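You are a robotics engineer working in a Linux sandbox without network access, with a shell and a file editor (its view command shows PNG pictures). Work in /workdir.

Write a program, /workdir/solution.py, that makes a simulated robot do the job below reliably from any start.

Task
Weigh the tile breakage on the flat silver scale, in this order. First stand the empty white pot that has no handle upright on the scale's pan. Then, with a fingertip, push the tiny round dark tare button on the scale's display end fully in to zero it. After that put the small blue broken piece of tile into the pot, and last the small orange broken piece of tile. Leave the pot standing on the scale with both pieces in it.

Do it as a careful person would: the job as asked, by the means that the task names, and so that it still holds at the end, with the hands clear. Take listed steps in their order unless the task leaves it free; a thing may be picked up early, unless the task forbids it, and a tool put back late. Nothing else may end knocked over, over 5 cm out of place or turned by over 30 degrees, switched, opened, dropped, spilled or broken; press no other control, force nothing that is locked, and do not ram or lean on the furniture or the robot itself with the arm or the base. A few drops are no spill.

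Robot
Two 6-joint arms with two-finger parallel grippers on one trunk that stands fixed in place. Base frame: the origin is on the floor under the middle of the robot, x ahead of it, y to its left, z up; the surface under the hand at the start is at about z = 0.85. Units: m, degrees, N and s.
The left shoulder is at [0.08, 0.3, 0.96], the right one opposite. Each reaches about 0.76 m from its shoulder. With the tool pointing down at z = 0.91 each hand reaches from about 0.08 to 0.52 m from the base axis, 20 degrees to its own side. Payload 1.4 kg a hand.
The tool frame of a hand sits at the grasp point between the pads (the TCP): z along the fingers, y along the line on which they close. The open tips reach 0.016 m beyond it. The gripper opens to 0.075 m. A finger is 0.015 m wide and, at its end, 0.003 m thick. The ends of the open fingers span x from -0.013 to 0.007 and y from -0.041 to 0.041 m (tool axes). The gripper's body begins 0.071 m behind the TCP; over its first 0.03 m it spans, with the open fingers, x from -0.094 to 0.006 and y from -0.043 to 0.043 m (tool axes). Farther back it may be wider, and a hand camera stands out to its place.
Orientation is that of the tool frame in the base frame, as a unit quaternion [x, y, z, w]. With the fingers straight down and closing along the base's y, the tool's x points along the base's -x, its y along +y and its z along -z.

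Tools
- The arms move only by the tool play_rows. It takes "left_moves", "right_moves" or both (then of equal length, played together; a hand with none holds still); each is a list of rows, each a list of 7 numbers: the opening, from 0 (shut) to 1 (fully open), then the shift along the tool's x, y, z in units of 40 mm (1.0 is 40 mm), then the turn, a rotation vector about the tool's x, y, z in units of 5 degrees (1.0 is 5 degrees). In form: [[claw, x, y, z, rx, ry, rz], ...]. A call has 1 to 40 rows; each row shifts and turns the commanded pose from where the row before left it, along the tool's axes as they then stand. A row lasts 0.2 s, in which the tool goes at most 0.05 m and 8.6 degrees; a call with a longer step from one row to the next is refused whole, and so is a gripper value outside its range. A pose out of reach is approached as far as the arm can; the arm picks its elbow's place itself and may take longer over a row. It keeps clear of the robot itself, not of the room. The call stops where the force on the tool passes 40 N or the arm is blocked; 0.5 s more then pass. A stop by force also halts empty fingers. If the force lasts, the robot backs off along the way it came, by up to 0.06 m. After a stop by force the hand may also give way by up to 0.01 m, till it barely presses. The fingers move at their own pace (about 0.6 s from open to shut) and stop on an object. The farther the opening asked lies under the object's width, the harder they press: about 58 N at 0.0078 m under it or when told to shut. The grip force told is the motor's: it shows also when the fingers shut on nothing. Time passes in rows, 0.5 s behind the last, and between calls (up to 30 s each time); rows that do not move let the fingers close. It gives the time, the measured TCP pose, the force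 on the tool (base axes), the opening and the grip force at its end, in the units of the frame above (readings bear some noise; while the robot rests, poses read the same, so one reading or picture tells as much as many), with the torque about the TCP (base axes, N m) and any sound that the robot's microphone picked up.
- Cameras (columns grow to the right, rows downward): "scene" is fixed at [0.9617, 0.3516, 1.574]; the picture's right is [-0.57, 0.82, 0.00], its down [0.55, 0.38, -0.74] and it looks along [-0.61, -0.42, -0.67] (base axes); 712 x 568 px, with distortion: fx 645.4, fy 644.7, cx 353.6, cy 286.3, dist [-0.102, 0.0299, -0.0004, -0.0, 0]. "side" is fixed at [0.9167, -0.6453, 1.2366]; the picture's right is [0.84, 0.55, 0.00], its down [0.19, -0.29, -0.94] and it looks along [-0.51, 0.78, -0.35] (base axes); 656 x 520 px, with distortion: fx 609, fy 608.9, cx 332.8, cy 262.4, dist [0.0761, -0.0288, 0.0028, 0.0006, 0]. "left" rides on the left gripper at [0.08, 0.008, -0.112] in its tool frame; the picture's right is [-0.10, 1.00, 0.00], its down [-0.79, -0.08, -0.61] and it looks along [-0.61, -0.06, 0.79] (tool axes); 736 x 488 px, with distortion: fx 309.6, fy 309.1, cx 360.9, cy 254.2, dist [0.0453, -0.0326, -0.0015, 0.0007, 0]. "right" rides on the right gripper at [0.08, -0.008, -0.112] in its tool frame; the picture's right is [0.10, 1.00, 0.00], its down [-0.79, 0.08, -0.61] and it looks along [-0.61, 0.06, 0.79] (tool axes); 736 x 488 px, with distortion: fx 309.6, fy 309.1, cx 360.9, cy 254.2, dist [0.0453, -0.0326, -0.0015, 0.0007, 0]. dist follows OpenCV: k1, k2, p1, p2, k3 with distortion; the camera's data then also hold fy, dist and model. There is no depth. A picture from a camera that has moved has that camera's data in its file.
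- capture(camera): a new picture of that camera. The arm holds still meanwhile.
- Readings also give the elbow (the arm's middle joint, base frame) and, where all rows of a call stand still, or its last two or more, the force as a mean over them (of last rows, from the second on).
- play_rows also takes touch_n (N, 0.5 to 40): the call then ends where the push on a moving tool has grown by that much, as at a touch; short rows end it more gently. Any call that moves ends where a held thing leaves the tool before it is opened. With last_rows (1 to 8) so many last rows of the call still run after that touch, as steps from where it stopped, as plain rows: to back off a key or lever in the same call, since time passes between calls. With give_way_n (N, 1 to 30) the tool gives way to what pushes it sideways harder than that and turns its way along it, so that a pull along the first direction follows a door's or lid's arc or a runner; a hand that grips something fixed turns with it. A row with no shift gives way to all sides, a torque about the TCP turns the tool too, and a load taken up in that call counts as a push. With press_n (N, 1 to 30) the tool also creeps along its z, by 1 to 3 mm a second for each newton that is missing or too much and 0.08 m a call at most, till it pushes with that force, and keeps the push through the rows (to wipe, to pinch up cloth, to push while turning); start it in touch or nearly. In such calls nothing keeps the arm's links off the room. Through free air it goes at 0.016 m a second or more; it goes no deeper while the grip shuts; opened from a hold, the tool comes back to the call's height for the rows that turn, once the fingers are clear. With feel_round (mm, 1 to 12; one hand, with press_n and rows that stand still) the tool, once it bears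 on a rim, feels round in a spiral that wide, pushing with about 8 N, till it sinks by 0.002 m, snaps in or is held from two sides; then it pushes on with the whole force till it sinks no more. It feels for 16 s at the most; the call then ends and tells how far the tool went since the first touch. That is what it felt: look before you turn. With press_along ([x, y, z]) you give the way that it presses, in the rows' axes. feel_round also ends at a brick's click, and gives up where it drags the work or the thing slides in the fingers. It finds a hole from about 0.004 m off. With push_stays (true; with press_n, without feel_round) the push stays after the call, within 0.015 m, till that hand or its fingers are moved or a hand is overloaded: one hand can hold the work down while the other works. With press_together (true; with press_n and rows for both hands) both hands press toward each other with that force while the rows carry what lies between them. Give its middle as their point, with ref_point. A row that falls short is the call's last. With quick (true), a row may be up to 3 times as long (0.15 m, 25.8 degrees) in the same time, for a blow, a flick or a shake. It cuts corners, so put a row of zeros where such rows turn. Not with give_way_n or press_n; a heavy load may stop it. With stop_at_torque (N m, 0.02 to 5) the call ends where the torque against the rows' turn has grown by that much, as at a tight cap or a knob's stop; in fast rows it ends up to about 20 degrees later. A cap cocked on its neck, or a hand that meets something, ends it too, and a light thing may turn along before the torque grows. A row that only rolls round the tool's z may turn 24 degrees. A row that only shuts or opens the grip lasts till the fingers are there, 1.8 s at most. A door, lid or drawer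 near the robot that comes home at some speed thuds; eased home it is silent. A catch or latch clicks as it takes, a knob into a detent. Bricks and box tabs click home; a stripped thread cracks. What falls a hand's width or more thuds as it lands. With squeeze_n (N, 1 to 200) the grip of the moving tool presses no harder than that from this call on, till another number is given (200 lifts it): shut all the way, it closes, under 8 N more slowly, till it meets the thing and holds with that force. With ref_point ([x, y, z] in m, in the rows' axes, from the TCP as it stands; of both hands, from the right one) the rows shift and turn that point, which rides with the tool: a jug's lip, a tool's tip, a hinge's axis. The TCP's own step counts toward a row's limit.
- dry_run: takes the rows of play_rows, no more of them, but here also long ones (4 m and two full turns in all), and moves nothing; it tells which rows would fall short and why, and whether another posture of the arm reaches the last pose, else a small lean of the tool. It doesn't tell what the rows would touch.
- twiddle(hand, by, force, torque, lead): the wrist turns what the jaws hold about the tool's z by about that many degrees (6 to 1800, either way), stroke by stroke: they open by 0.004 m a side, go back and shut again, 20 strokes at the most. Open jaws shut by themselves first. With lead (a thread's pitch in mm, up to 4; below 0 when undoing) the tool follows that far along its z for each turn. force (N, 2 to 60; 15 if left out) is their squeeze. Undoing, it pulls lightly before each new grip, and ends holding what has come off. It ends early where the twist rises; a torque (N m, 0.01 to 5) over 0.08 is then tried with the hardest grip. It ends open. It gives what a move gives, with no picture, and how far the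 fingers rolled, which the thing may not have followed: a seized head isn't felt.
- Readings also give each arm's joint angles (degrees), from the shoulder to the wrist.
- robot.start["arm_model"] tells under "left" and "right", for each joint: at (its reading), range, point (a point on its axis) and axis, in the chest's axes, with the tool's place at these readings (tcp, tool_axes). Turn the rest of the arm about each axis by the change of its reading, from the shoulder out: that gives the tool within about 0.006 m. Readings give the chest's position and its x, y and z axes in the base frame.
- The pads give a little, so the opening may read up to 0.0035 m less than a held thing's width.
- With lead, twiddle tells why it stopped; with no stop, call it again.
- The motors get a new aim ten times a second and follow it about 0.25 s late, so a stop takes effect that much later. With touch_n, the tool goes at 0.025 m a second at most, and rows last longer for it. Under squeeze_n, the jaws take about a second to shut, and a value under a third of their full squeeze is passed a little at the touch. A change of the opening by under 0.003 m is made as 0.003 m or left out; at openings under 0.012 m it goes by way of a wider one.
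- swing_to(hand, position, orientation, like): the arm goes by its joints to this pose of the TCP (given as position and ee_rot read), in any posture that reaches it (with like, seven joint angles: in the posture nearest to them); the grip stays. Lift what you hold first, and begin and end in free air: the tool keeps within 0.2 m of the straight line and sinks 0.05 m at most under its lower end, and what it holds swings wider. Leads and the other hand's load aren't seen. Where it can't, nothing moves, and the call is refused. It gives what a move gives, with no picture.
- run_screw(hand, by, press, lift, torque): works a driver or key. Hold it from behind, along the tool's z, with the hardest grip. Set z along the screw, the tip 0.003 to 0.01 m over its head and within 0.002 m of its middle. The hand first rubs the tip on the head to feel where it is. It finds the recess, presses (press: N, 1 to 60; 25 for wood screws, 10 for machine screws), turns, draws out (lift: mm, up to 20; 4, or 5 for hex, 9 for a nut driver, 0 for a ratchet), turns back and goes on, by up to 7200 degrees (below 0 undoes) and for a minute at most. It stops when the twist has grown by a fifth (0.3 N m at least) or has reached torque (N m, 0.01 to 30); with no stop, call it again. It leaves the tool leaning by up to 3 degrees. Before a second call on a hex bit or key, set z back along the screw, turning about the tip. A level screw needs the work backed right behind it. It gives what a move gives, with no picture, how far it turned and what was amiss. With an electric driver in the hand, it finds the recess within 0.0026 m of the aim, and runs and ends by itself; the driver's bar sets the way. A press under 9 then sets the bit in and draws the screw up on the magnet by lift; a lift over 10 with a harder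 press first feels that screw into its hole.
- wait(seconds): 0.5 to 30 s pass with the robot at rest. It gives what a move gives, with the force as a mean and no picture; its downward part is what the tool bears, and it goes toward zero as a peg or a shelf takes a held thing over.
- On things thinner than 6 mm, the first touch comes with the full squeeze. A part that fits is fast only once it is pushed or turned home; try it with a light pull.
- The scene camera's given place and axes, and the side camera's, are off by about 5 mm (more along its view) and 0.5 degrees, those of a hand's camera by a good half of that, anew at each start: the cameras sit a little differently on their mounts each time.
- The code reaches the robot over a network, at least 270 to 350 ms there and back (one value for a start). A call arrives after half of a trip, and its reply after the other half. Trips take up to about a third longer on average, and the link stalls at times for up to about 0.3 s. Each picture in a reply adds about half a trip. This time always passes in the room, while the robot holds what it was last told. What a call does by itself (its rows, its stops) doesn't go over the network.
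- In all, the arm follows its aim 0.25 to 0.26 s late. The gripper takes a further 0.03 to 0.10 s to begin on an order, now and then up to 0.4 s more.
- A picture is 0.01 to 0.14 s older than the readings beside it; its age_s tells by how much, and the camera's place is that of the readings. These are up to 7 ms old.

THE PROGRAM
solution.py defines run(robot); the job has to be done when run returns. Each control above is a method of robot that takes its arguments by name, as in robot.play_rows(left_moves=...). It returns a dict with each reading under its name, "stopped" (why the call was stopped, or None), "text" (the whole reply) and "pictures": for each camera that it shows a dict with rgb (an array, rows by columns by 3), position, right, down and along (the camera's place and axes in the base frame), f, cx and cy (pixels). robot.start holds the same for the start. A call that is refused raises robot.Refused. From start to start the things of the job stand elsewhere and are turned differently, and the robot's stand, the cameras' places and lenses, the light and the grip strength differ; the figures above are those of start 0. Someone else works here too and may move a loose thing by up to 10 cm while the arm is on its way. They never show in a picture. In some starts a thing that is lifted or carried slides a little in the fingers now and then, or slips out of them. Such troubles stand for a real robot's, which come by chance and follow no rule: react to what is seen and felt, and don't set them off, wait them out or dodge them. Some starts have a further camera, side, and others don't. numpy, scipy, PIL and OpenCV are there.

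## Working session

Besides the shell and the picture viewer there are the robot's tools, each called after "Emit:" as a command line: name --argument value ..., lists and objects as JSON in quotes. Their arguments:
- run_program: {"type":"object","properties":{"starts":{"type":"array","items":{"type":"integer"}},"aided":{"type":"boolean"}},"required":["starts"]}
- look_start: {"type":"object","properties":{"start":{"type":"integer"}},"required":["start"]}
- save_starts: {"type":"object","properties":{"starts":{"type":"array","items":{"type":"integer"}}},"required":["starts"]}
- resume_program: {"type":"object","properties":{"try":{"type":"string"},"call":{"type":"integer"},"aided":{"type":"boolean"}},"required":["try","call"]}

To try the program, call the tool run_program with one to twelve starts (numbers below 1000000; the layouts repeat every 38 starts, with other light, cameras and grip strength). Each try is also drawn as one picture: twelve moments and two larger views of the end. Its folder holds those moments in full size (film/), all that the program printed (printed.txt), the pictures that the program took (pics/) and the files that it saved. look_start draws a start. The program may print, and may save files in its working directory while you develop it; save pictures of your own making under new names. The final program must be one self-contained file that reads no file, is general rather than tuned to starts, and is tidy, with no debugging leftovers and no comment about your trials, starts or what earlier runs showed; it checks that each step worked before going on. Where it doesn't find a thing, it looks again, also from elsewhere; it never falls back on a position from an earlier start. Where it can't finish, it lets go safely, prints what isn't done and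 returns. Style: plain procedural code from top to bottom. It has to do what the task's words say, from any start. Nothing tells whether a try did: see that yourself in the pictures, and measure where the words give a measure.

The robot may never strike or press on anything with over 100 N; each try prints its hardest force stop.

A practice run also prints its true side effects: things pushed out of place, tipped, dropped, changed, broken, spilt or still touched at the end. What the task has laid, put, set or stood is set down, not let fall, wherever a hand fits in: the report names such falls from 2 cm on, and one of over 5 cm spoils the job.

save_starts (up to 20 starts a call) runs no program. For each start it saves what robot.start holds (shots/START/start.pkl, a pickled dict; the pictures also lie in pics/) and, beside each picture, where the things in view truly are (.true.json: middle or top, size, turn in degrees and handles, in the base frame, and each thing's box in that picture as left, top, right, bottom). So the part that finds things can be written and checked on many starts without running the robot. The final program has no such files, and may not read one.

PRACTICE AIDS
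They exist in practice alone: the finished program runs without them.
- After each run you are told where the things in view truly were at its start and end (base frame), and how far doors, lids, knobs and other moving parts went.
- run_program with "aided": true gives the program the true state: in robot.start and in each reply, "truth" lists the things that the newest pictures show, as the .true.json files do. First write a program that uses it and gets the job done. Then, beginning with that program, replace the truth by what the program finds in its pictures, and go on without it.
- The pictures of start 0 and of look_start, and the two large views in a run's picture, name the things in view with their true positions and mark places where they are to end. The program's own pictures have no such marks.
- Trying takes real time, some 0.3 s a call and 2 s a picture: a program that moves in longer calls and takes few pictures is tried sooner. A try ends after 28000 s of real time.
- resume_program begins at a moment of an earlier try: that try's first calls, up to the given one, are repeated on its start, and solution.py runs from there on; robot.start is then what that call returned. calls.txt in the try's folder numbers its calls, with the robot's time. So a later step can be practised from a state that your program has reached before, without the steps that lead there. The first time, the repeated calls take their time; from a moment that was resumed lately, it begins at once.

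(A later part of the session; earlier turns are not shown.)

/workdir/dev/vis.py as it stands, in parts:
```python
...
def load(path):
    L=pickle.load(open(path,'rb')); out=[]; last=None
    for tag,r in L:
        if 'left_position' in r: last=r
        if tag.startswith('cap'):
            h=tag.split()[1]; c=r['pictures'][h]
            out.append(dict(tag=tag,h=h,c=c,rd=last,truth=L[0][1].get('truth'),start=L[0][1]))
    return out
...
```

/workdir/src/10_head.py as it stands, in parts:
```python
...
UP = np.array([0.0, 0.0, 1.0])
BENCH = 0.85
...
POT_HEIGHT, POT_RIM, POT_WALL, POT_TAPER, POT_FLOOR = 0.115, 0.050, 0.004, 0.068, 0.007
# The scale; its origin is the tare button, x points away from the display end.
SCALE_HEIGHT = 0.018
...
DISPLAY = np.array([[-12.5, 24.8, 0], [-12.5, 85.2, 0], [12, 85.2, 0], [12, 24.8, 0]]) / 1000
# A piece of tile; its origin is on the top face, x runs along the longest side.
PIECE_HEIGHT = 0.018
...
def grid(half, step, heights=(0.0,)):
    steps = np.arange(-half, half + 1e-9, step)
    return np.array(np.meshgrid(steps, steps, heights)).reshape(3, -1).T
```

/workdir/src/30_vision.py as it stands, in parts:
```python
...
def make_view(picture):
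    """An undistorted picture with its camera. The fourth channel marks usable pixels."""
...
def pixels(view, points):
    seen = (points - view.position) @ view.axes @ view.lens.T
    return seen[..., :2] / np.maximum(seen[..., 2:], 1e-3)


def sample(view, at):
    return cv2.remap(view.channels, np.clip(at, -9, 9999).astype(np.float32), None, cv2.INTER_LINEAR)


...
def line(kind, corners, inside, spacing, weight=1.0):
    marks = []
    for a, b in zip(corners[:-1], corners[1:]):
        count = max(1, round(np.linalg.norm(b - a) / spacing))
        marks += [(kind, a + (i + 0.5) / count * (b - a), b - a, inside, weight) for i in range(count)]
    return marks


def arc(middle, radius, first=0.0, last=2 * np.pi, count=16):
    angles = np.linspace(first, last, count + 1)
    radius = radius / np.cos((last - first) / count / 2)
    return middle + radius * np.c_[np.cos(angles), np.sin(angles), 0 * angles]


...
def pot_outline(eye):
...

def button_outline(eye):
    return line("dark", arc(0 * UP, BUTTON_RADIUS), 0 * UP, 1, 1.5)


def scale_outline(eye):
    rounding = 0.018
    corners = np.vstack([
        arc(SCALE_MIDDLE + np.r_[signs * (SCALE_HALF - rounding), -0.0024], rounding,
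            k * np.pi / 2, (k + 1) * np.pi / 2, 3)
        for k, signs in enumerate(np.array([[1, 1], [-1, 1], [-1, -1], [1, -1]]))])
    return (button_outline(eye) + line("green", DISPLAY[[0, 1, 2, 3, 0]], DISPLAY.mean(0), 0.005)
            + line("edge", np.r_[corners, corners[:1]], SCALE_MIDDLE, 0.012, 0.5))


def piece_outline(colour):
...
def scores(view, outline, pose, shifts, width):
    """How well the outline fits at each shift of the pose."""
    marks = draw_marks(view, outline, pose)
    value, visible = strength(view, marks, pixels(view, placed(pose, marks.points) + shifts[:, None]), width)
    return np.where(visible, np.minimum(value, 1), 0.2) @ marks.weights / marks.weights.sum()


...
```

View /workdir/dev/m1.png

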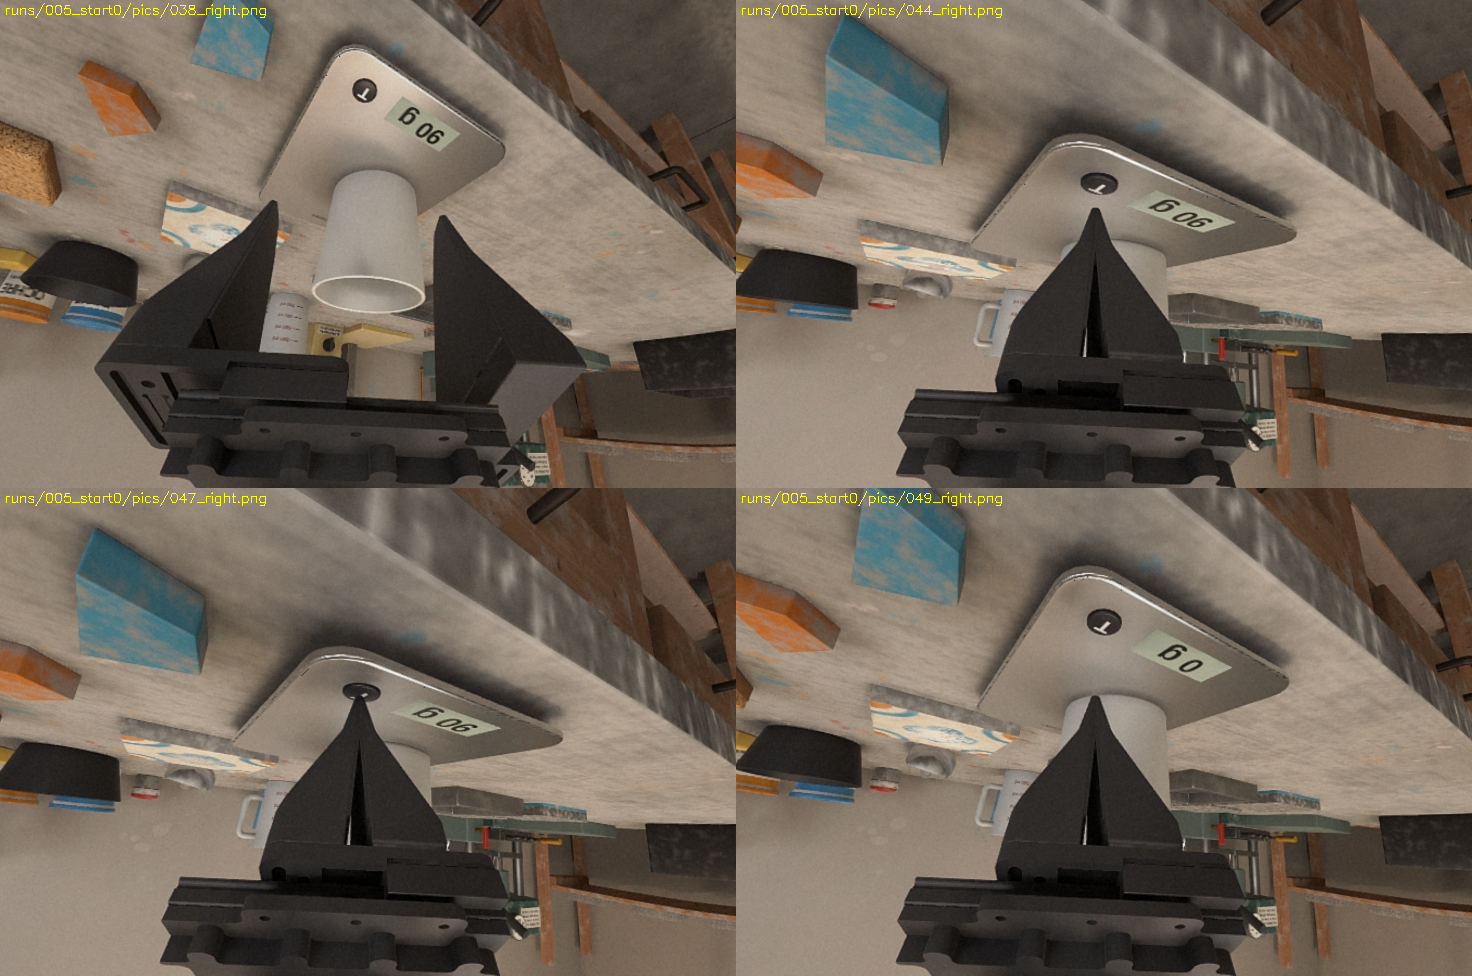

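```bash
cd /workdir; python3 - <<'E'
import json,glob
d=json.load(open(glob.glob('shots/0/pics/*scene.true.json')[0]))
print(type(d), [ (t['name']) for t in (d if isinstance(d,list) else d.get('things',d))])
print(d[:3] if isinstance(d,list) else list(d)[:5])
E
cat dev/summ.py | head -30; sed -n 1,40p dev/vis.py | head -60
```

```text
<class 'dict'> ['mixing pot', 'kitchen scale pan', 'kitchen scale tare button', 'broken tile piece', 'broken tile piece', 'kitchen scale', 'tool drawer', 'sanding block', 'cloth drawer', 'sample drawer', 'hand mould', 'sponge', 'flower tile', 'ring stencil', 'paint brush', 'unpressed blue-faced cake']
['time_s', 'things']
import pickle, json, glob, sys, numpy as np
for s in sorted(int(p.split('/')[1]) for p in glob.glob('shots/*/start.pkl')):
    st=pickle.load(open(f'shots/{s}/start.pkl','rb'))
    T={}
    for c in st['pictures']:
        for t in json.load(open(f'shots/{s}/pics/000_{c}.true.json'))['things']:
            T.setdefault((t['name'],tuple(t.get('centre',t.get('top')))),t)
    print('---',s,list(st['pictures']), 'L',st['left_position'],'R',st['right_position'], 'scene',np.round(st['pictures']['scene']['position'],2), st['pictures']['scene']['rgb'].shape, round(st['pictures']['scene']['f']))
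    for (n,c),t in T.items():
        if any(k in n for k in ('pot','scale','piece')):
            print('    ',n,c,t.get('size'),t.get('yaw'))
    print('     others:',[n for (n,c) in T if not any(k in n for k in ('pot','scale','piece','drawer'))])
import numpy as np, cv2, pickle
from scipy.spatial.transform import Rotation as Rot
from scipy.optimize import least_squares
UP=np.array([0,0,1.])
KINDS={'edge':(10,0,0),'ridge':(14,0,0),'bright':(12,0,0),'dark':(-5,0,0),'green':(0,25,0),'blue':(0,0,-5),'orange':(0,0,5)}
def unit(v): return v/(np.linalg.norm(v,axis=-1,keepdims=True)+1e-12)
def spin(a): return Rot.from_rotvec(a*UP).as_matrix()
def mkview(c,tcp=None):
    K=np.array([[c['f'],0,c['cx']],[0,c['fy'],c['cy']],[0,0,1]])
    d=np.array(c['dist'],float)
    rgb=cv2.undistort(c['rgb'],K,d)
    valid=cv2.undistort(np.full(rgb.shape[:2],255,np.uint8),K,d)>250
    valid=cv2.erode(valid.astype(np.uint8),np.ones((7,7),np.uint8),borderValue=0)
    R=Rot.from_matrix(np.array([c['right'],c['down'],c['along']]).T).as_matrix()
    lg=np.log(cv2.GaussianBlur(rgb.astype(np.float32),(0,0),0.7)+15)
    f=np.dstack([lg.mean(2),lg[...,1]-0.6*lg[...,0]-0.4*lg[...,2],lg[...,0]-lg[...,2],valid]).astype(np.float32)
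    return dict(rgb=rgb,K=K,R=R,t=np.array(c['position']),pivot=np.array(c['position']) if tcp is None else np.array(tcp),f=f)
def lean(th): return cv2.Rodrigues(np.array([th[4],th[5],0.]))[0]
def axes(th):
    c,s=np.cos(th[3]),np.sin(th[3]); return lean(th)@np.array([[c,-s,0],[s,c,0],[0,0,1]])
def level(v,th):
    p=v['pivot']; return p+lean(th).T@(th[:3]-p)
def pj(v,th,P,shifts=None):
    R,t=v['R'],v['t']; X=(P@axes(th).T+th[:3]-t)@R@v['K'].T
    if shifts is not None: X=X[None]+(shifts@R@v['K'].T)[:,None]
    return X[...,:2]/np.maximum(X[...,2:],1e-3)
def samp(im,uv):
    uv=np.clip(uv,-9,9999).astype(np.float32)
    return cv2.remap(im,uv,None,cv2.INTER_LINEAR)
def curve(kind,corners,inside,step,wt=1.0):
    out=[]
    c=np.array(corners,float)
    for a,b in zip(c[:-1],c[1:]):
        n=max(1,round(np.linalg.norm(b-a)/step))
        for s in (np.arange(n)+0.5)/n: out.append((kind,a+s*(b-a),b-a,inside,wt))
    return out
def arc(cx,cy,z,r,a0,a1,n):
    a=np.linspace(a0,a1,n+1); r=r/np.cos((a1-a0)/n/2)
    return np.c_[cx+r*np.cos(a),cy+r*np.sin(a),np.full(n+1,z)]
def pack(v,th,model):
```

```bash
cd /workdir; cat > dev/gaps.py <<'E'
import json,glob,numpy as np,cv2
def things(s):
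    T={}
    for f in glob.glob(f'shots/{s}/pics/*.true.json'):
        for t in json.load(open(f))['things']: T.setdefault((t['name'],tuple(t.get('centre',t.get('top')))),t)
    return list(T.values())
def rect(t):
    a=np.radians(t.get('yaw',0)); sx,sy=t['size'][:2]; c=np.array(t.get('centre',t.get('top')))[:2]
    R=np.array([[np.cos(a),-np.sin(a)],[np.sin(a),np.cos(a)]])
    return (np.array([[1,1],[-1,1],[-1,-1],[1,-1]])*[sx/2,sy/2])@R.T+c
if __name__=='__main__':
    import matplotlib; matplotlib.use('Agg'); import matplotlib.pyplot as plt
E
python3 - <<'E'
import sys; sys.path.insert(0,'/workdir/dev')
from gaps import *
import os; os.chdir('/workdir')
tiles=[]; names={}
for s in range(38):
    im=np.full((240,400,3),255,np.uint8)
    f=lambda P: np.round(np.c_[(0.6-P[:,1])*333,(0.95-P[:,0])*333]).astype(np.int32)
    for t in things(s):
        if 'size' not in t or 'drawer' in t['name']: continue
        n=t['name']; names.setdefault(n,[]).append(t['size'])
        col=(0,0,255) if 'piece' in n else (0,150,0) if 'pot' in n else (255,0,0) if 'scale' in n else (0,0,0)
        cv2.polylines(im,[f(rect(t))],True,col,1)
        if col==(0,0,0): cv2.putText(im,str(round(t['size'][2]*1000)),tuple(map(int,f(rect(t).mean(0)[None])[0]-[8,-4])),0,0.35,col,1)
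    cv2.putText(im,str(s),(5,230),0,0.6,(0,0,0),1); cv2.rectangle(im,(0,0),(399,239),(180,180,180))
    tiles.append(im)
tiles+= [np.full_like(im,255)]*2
cv2.imwrite('dev/m1.png',np.vstack([np.hstack(tiles[i:i+5]) for i in range(0,40,5)]))
for n,v in names.items(): print(n,len(v),np.min(v,0),np.max(v,0))
E
```

```text
mixing pot 38 [0.104 0.101 0.115] [0.104 0.101 0.115]
kitchen scale pan 38 [0.146 0.14 ] [0.146 0.14 ]
broken tile piece 76 [0.065 0.046 0.018] [0.065 0.046 0.018]
kitchen scale 38 [0.17  0.22  0.018] [0.17  0.22  0.018]
sanding block 38 [0.11  0.062 0.03 ] [0.11  0.062 0.03 ]
hand mould 19 [0.18  0.18  0.034] [0.18  0.18  0.034]
flower tile 36 [0.15  0.15  0.018] [0.15  0.15  0.018]
ring stencil 13 [0.155 0.15  0.065] [0.155 0.15  0.065]
paint brush 26 [0.22  0.051 0.017] [0.22  0.051 0.017]
unpressed blue-faced cake 14 [0.15  0.15  0.026] [0.15  0.15  0.026]
```

View /workdir/dev/m1.png

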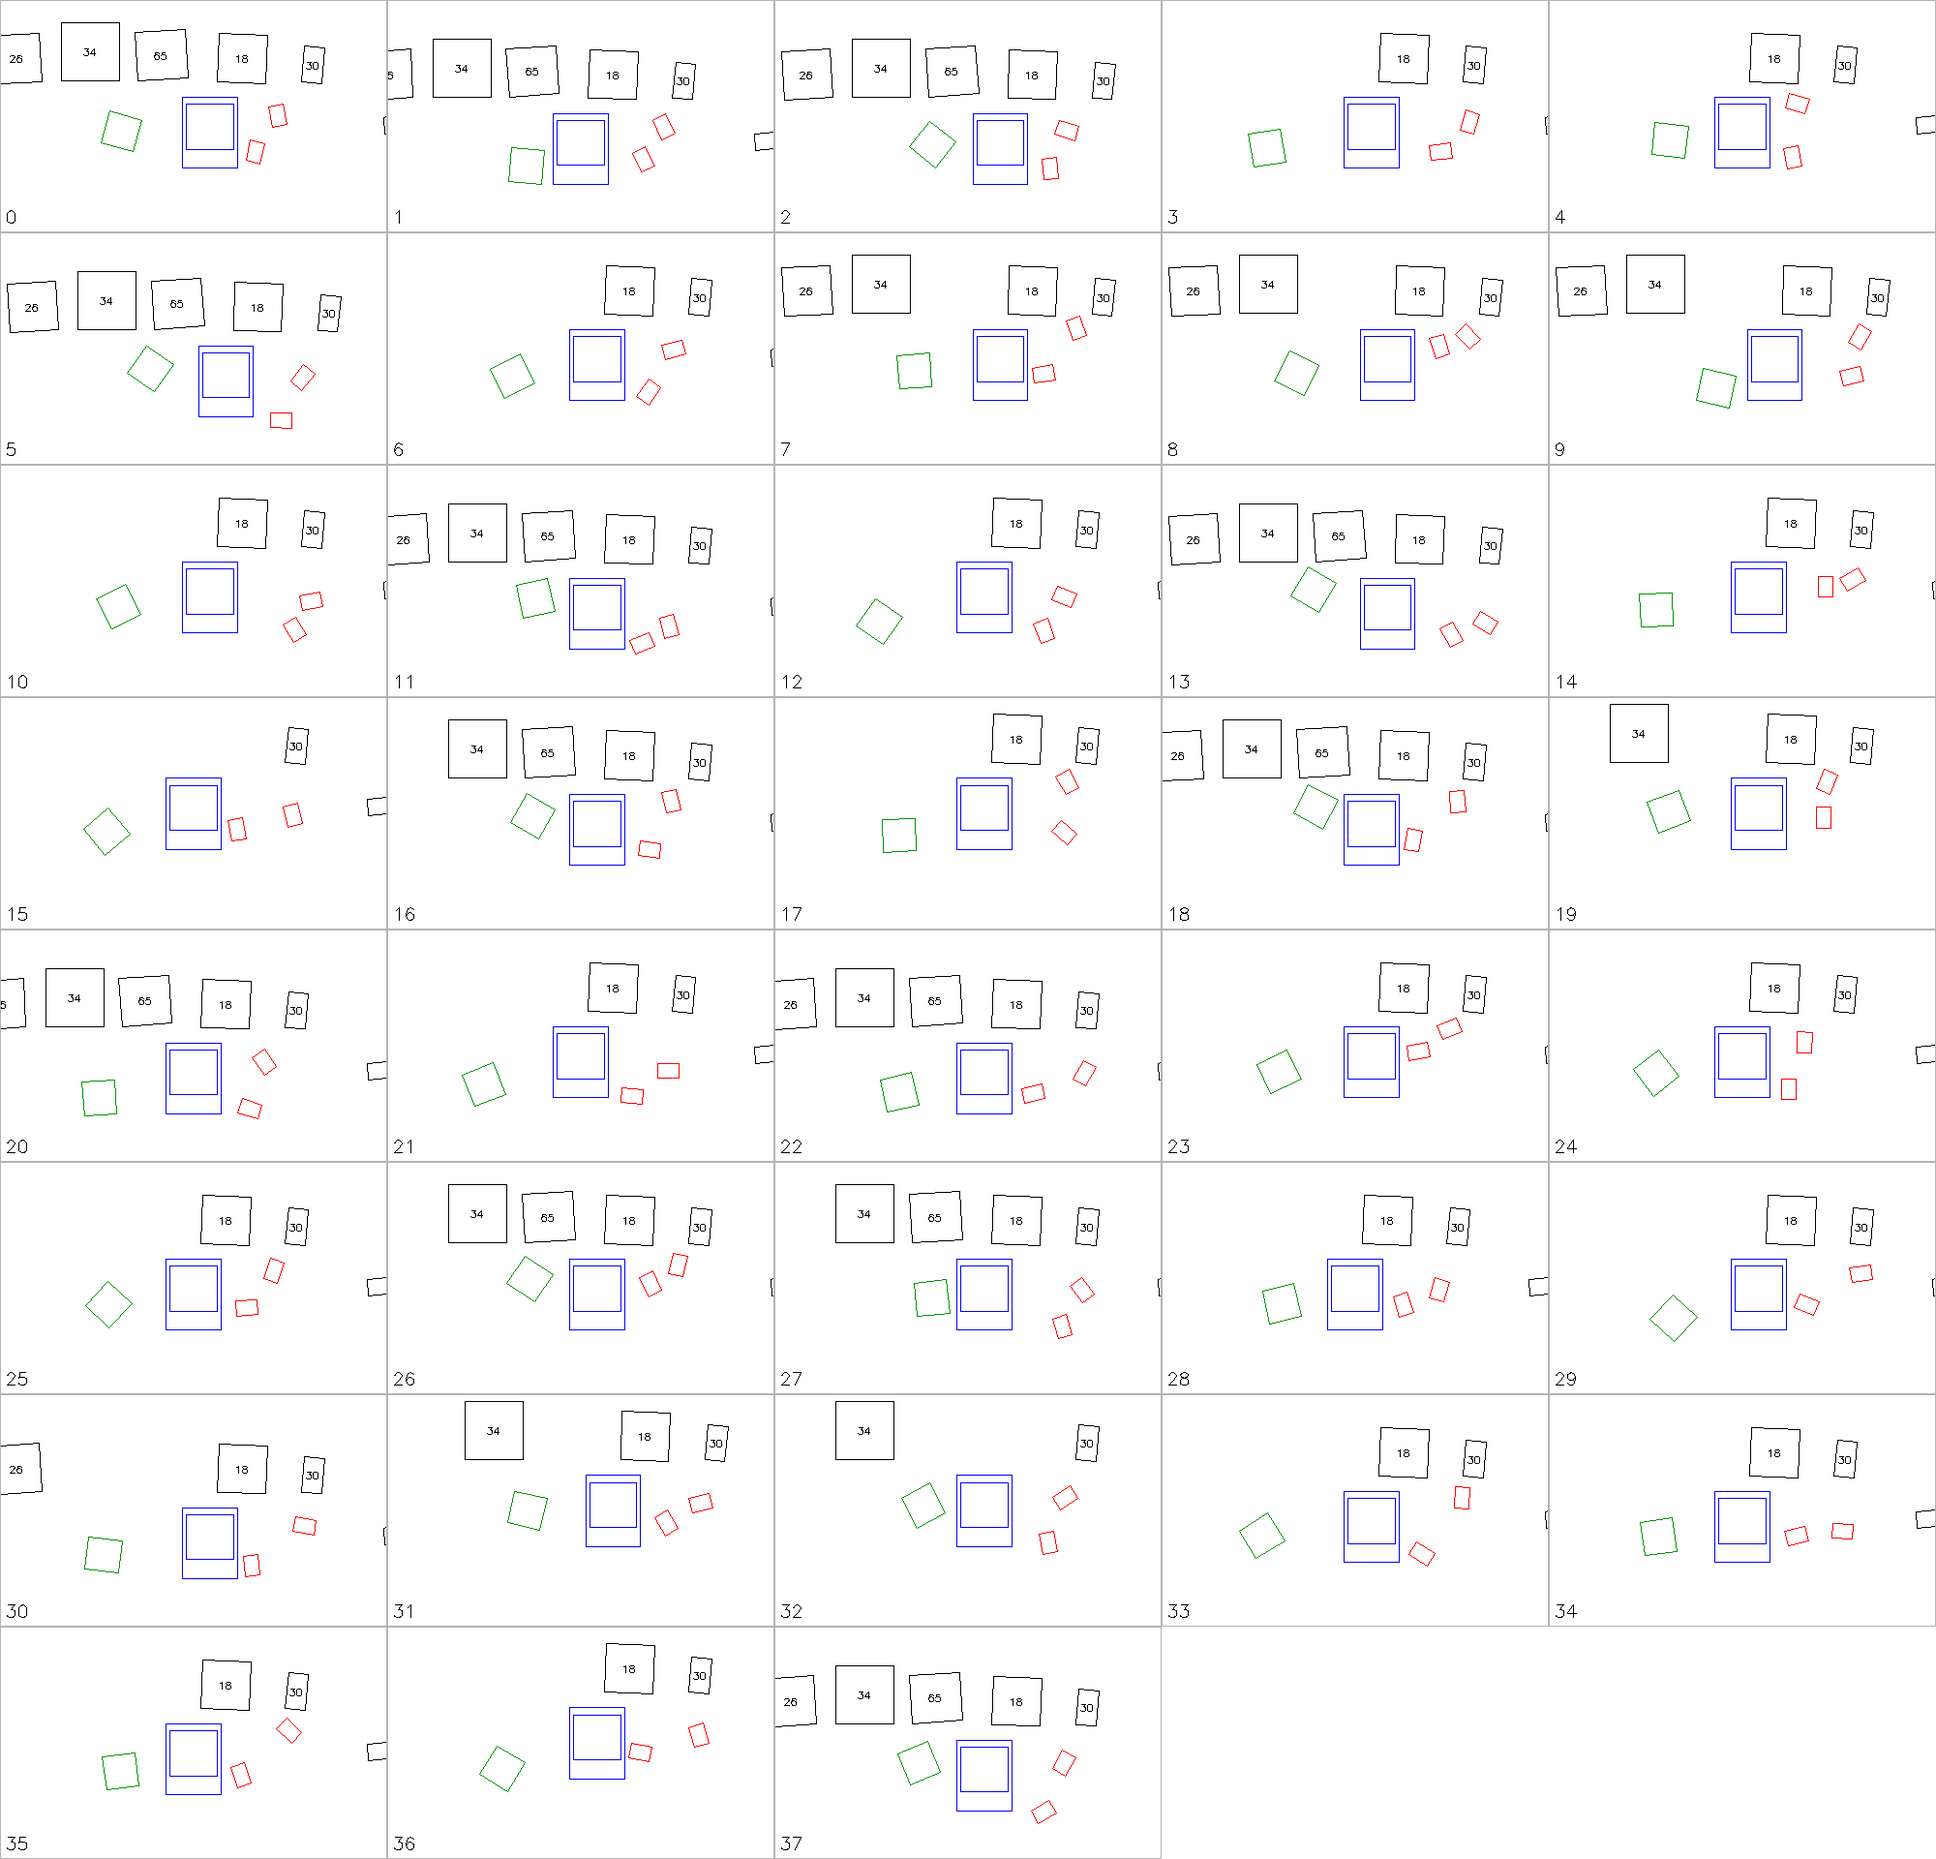

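```bash
cd /workdir; cat > dev/lib.py <<'E'
import glob,pickle,json,sys,time,os
def load_src(upto='99'):
    g={}
    for f in sorted(glob.glob('/workdir/src/*.py')):
        if os.path.basename(f)[:2]<=upto: exec(compile(open(f).read(),f,'exec'),g)
    g['dbg']=lambda *a:None
    return g
def truth_of(s):
    T={}
    for f in sorted(glob.glob(f'/workdir/shots/{s}/pics/*.true.json')):
        for t in json.load(open(f))['things']: T.setdefault((t['name'],tuple(t.get('centre',t.get('top')))),t)
    return list(T.values())
E
python3 - <<'E'
import json
for t in json.load(open('/workdir/shots/8/pics/000_scene.true.json'))['things'][:6]: print(t)
E
cat > src/40_find.py <<'E'
# ---------------------------------------------------------------- finding things

def make_things():
    """The things of the job. A probe is an outline that looks the same however it is turned."""
    pot = SimpleNamespace(name="pot", height=POT_HEIGHT, outline=pot_outline, yaws=(0.0,), blur=0.002,
                          probe=lambda eye: pot_outline(eye)[::3], pose=None)
    scale = SimpleNamespace(name="scale", height=SCALE_HEIGHT, outline=scale_outline, blur=0.003,
                            yaws=np.radians(np.arange(-180, 180, 10)), probe=button_outline, pose=None)
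    pieces = [SimpleNamespace(name=colour + " piece", height=PIECE_HEIGHT, outline=piece_outline(colour),
                              yaws=np.radians(np.arange(-180, 180, 15)), blur=0.014, pose=None,
                              probe=spot_outline(colour)) for colour in ("blue", "orange")]
    return pot, scale, pieces


def spot_outline(colour):
    middle = -PIECE_HEIGHT / 2 * UP
    return lambda eye: line(colour, arc(middle, 0.027, count=12), middle, 1)


def likely_places(view, thing, around, half, count):
    """The places within `half` of a point where the thing's probe shows best."""
    shifts, places, values = grid(0.048, 0.003), [], []
    for middle in np.r_[around[:2], BENCH + thing.height] + grid(half, 0.1):
        width = max(2.0, thing.blur * view.lens[0, 0] / np.linalg.norm(middle - view.position))
        values.append(scores(view, thing.probe, np.r_[middle, 0, 0, 0], shifts, width))
        places.append(middle + shifts)
    places, values, best = np.vstack(places), np.concatenate(values), []
    for _ in range(count):
        best.append(places[values.argmax()])
        values[np.linalg.norm(places - best[-1], axis=1) < 0.03] = -1
    return best
E
cat > dev/tf1.py <<'E'
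import sys; sys.path.insert(0,'/workdir/dev')
from lib import *
globals().update(load_src('40'))
pot,scale,pieces=make_things()
for s in range(38):
    st=pickle.load(open(f'/workdir/shots/{s}/start.pkl','rb')); out=[]
    for cam in ('scene','side'):
        T=json.load(open(f'/workdir/shots/{s}/pics/000_{cam}.true.json'))['things']
        v=make_view(st['pictures'][cam])
        for th,nm in ((pot,'mixing pot'),(scale,'kitchen scale tare button'),(pieces[0],'broken tile piece'),(pieces[1],'broken tile piece')):
            c=[t['centre'] for t in T if t['name']==nm]
            t0=time.time()
            P=np.array(likely_places(v,th,np.array([0.55,0]),0.5,30))
            if not c: out.append('  -'); continue
            d=np.min([np.linalg.norm(P[:,:2]-np.array(x)[:2],axis=1) for x in c],0)
            k=np.nonzero(d<0.028)[0]
            out.append('%3d'%k[0] if len(k) else '  X')
        out.append(' |')
    print(s,''.join(out),round(time.time()-t0,2))
E
python3 dev/tf1.py
```

```text
{'name': 'mixing pot', 'centre': [0.515, 0.182, 0.908], 'size': [0.104, 0.101, 0.115], 'yaw': -26.0, 'tilt': 0, 'foot_top_z': [0.85, 0.965], 'box': [445, 202, 504, 279]}
{'name': 'kitchen scale pan', 'top': [0.558, -0.1, 0.868], 'size': [0.146, 0.14], 'yaw': -90.0}
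{'name': 'kitchen scale tare button', 'centre': [0.454, -0.155, 0.869], 'handles': [[0.454, -0.155, 0.871]], 'moves': 'slides', 'axis': [0.0, 0.0, -1.0], 'now': -0.0, 'shut_open': [0.0, 0.002], 'box': [307, 316, 317, 324]}
{'name': 'broken tile piece', 'centre': [0.598, -0.261, 0.859], 'size': [0.065, 0.046, 0.018], 'yaw': 17.0, 'tilt': 0, 'foot_top_z': [0.85, 0.868], 'box': [287, 393, 328, 430]}
{'name': 'broken tile piece', 'centre': [0.628, -0.349, 0.859], 'size': [0.065, 0.046, 0.018], 'yaw': -137.0, 'tilt': 0, 'foot_top_z': [0.85, 0.868], 'box': [256, 438, 304, 473]}
{'name': 'kitchen scale', 'centre': [0.54, -0.1, 0.859], 'size': [0.17, 0.22, 0.018], 'yaw': -90.0, 'tilt': 0, 'foot_top_z': [0.85, 0.868], 'box': [295, 283, 449, 397]}
0   0  X  0  0 |  0  2  0  1 | 0.2
1   0 10  0  0 |  0 14  0  0 | 0.2
2   0  X  0  0 |  0  2  0  0 | 0.19
3   0  0  0  0 |  0 11  0  0 | 0.19
4   0  X  0  1 |  0  1  1  0 | 0.22
5   0  X  1  0 |  0  2  0  0 | 0.18
6   0  1  0  0 |  0  1  0  0 | 0.2
7   0  0  0  0 |  0  3  X  0 | 0.21
8   0  0  0  0 |  0  2  0  0 | 0.19
9   0  0  0  0 |  0  1  0  0 | 0.19
10   0  0  1  0 |  0  1  0  0 | 0.2
11   0  2  0  1 |  0  1  0  0 | 0.17
12   0  X  1  2 |  0  0  0  0 | 0.17
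13   0  X  0  1 |  0  9  0  0 | 0.19
14   0 10  1  0 |  0 12  0  0 | 0.19
15   0  X  1  1 |  0 29  0  0 | 0.19
16   0  2  0  0 |  0  1  4  0 | 0.19
17   0 27  0  0 |  0  1  0  0 | 0.19
18   0  X  0  2 |  0  2  0  0 | 0.2
19   0 20  0  0 |  0  8  0  0 | 0.21
20   0 17  0  0 |  0  1  0  0 | 0.2
21   0  4  0  1 |  0  0  0  0 | 0.19
22   0  1  0  0 |  0  9  0  0 | 0.19
23   0  X  0  2 |  0  5  0  0 | 0.2
24   0  0  0  0 |  0  1  0  0 | 0.2
25   0  X  0  1 |  0  2  0  0 | 0.2
26   0  X  0  2 |  0  0  0  0 | 0.2
27   0 17  0  2 |  0  1  0  0 | 0.19
28   0  X  0  0 |  0  2  4  1 | 0.19
29   0  2  0  0 |  0  1  0  0 | 0.2
30   0  8  0  0 |  0  6  0  0 | 0.2
31   0  0  0  0 |  0  4  0  0 | 0.22
32   0  3  0  0 |  0  1  0  0 | 0.2
33   0  X  0  1 |  0  3  0  1 | 0.19
34   0  X  0  0 |  0  0  0  0 | 0.18
35   0  3  0  0 |  0  4  0  1 | 0.21
36   0  2  0  0 |  0  0  1  0 | 0.21
37   0  X  0  2 |  0  0  0  0 | 0.2
```

```bash
cd /workdir; python3 - <<'E'
import json,cv2,numpy as np
tiles=[]
for s in (0,2,4,5,12,13,15,18,23,25,26,28,33,34,37,17,19,20,27,1):
    im=cv2.imread(f'shots/{s}/pics/000_scene.png')
    T=json.load(open(f'shots/{s}/pics/000_scene.true.json'))['things']
    b=[t for t in T if t['name']=='kitchen scale'][0]['box']
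    cx,cy=(b[0]+b[2])//2,(b[1]+b[3])//2
    c=cv2.getRectSubPix(im,(200,160),(cx,cy)); c=cv2.resize(c,None,fx=1.8,fy=1.8,interpolation=cv2.INTER_CUBIC)
    cv2.putText(c,str(s),(3,18),0,0.6,(0,255,255),2); tiles.append(c)
cv2.imwrite('dev/m1.png',np.vstack([np.hstack(tiles[i:i+5]) for i in range(0,20,5)]))
E
```

```text
(no output)
```

View /workdir/dev/m1.png

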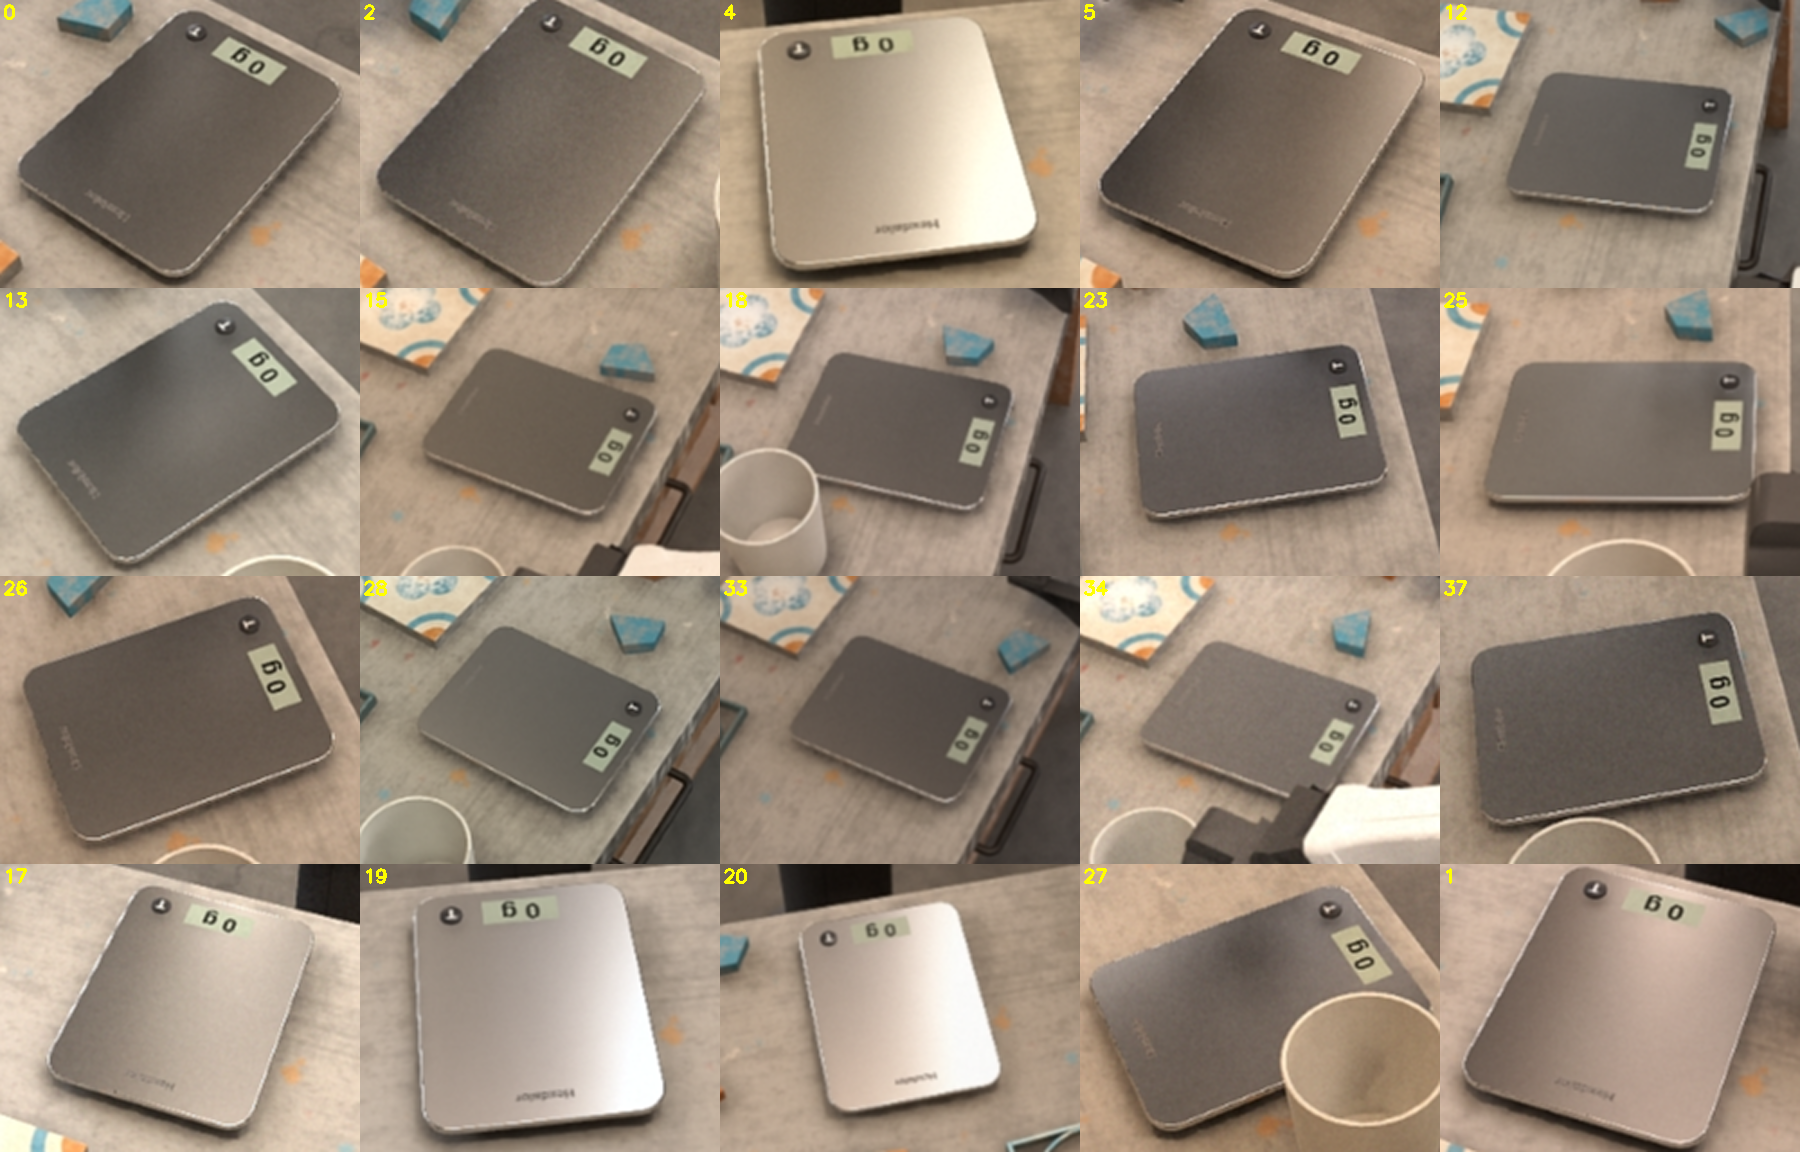

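```bash
cd /workdir; python3 - <<'E'
import re
s=open('src/10_head.py').read()
a=s.index('# The scale; its origin'); b=s.index('# A piece of tile')
s=s[:a]+'''# The scale; its origin is the middle of the display, x points away from the display end.
SCALE_HEIGHT = 0.018
SCALE_MIDDLE, SCALE_HALF = np.array([0.087, 0.0, 0.0]), np.array([0.1095, 0.0846])
PAN_MIDDLE = np.array([0.104, 0.0, 0.0])
BUTTON, BUTTON_RADIUS, BUTTON_RISE = np.array([0.0, -0.055, 0.0]), 0.0091, 0.003
DISPLAY = np.array([[-12.5, -30.2, 0], [-12.5, 30.2, 0], [12, 30.2, 0], [12, -30.2, 0]]) / 1000
'''+s[b:]
open('src/10_head.py','w').write(s)
s=open('src/30_vision.py').read()
s=s.replace('''def button_outline(eye):
    return line("dark", arc(0 * UP, BUTTON_RADIUS), 0 * UP, 1, 1.5)


''','')
s=s.replace('''    return (button_outline(eye) + line("green", DISPLAY[[0, 1, 2, 3, 0]], DISPLAY.mean(0), 0.005)
''','''    return (line("dark", arc(BUTTON, BUTTON_RADIUS), BUTTON, 1, 1.5)
            + line("green", DISPLAY[[0, 1, 2, 3, 0]], 0 * UP, 0.005)
''')
open('src/30_vision.py','w').write(s)
s=open('src/40_find.py').read()
s=s.replace('outline=scale_outline, blur=0.003','outline=scale_outline, blur=0.014').replace('probe=button_outline','probe=spot_outline("green", 0.02)').replace('spot_outline(colour))','spot_outline(colour, 0.027))')
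s=s.replace('''def spot_outline(colour):
    middle = -PIECE_HEIGHT / 2 * UP
    return lambda eye: line(colour, arc(middle, 0.027, count=12), middle, 1)''','''def spot_outline(colour, radius):
    return lambda eye: line(colour, arc(0 * UP, radius, count=12), 0 * UP, 1)''')
open('src/40_find.py','w').write(s)
E
sed -i "s/c=\[t\['centre'\] for t in T if t\['name'\]==nm\]/c=[np.array(t['centre'])+([0,.055,0] if th is scale else 0) for t in T if t['name']==nm]/" dev/tf1.py; python3 dev/tf1.py | awk '{printf "%s   ", $0; if (NR%2==0) print ""}'
```

```text
0   0  4  0  0 |  0  9  0  1 | 0.2   1   0  4  0  0 |  0  6  0  0 | 0.19   
2   0  2  0  0 |  0  X  0  0 | 0.2   3   0  2  0  0 |  0  1  0  0 | 0.16   
4   0  2  0  0 |  0  8  1  0 | 0.2   5   0  2  1  0 |  0  3  0  0 | 0.2   
6   0 19  0  0 |  0 10  2  0 | 0.2   7   0 21  0  0 |  0 23  3  0 | 0.19   
8   0  4  0  0 |  0  X  0  0 | 0.19   9   0  5  0  0 |  0  1  0  0 | 0.19   
10   0  4  2  1 |  0 13  0  2 | 0.2   11   0  2  X  1 |  0 10  2  0 | 0.19   
12   0  3  0  1 |  0  1  0  0 | 0.18   13   0  6  0  1 |  0 19  0  0 | 0.18   
14   0  3  0  0 |  0 11  0  0 | 0.17   15   0  6  0  1 |  0  2  0  0 | 0.19   
16   0 16  0  0 |  0  4  1  0 | 0.19   17   0  5  0  0 |  0 13  0  0 | 0.18   
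18   0  4  0  2 |  0 12  0  0 | 0.18   19   0  3  0  0 |  0  3  0  0 | 0.18   
20   0  5  0  0 |  0  8  0  0 | 0.18   21   0  2  0  1 |  0  1  0  0 | 0.19   
22   0  X  0  0 |  0  2  0  0 | 0.2   23   0  6  0  2 |  0  1  0  0 | 0.2   
24   0 17  0  0 |  0  3  0  0 | 0.19   25   0  2  0  1 |  0  8  0  0 | 0.19   
26   0  5  0  2 |  0 11  0  0 | 0.2   27   0  3  0  2 |  0  2  0  0 | 0.19   
28   0  6  0  0 |  0  3  0  1 | 0.18   29   0  X  0  0 |  0  3  0  0 | 0.19   
30   0  2  1  0 |  0  7  1  0 | 0.19   31   0 11  0  0 |  0  1  0  0 | 0.19   
32   0  4  0  0 |  0  3  0  0 | 0.2   33   0  3  0  0 |  0  8  0  0 | 0.2   
34   0  4  0  0 |  0  2  0  0 | 0.16   35   0  X  0  0 |  0  1  0  0 | 0.18   
36   0 17  0  0 |  0  X  1  X | 0.18   37   0 10  0  2 |  0  4  0  0 | 0.18   
```

```bash
cd /workdir; cat > dev/tf2.py <<'E'
import sys; sys.path.insert(0,'/workdir/dev')
from lib import *
globals().update(load_src('40'))
tiles=[]
for s,cam in ((22,'scene'),(29,'scene'),(35,'scene'),(7,'scene'),(2,'side'),(8,'side'),(36,'side'),(13,'side')):
    st=pickle.load(open(f'/workdir/shots/{s}/start.pkl','rb'))
    v=make_view(st['pictures'][cam])
    xs,ys=np.meshgrid(np.arange(0.85,0.25,-0.0025),np.arange(0.55,-0.55,-0.0025),indexing='ij')
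    c=sample(v,pixels(v,np.dstack([xs,ys,0*xs+0.868])))
    g=np.clip(128+800*(c[...,1]-np.median(c[...,1])),0,255); w=np.clip(128+150*(c[...,2]-np.median(c[...,2])),0,255); b=np.clip(np.exp(c[...,0])-15,0,255)
    tiles.append(np.hstack([b,g,w]).astype(np.uint8))
cv2.imwrite('/workdir/dev/m1.png',np.vstack(tiles))
E
python3 dev/tf2.py
```

```text
(no output)
```

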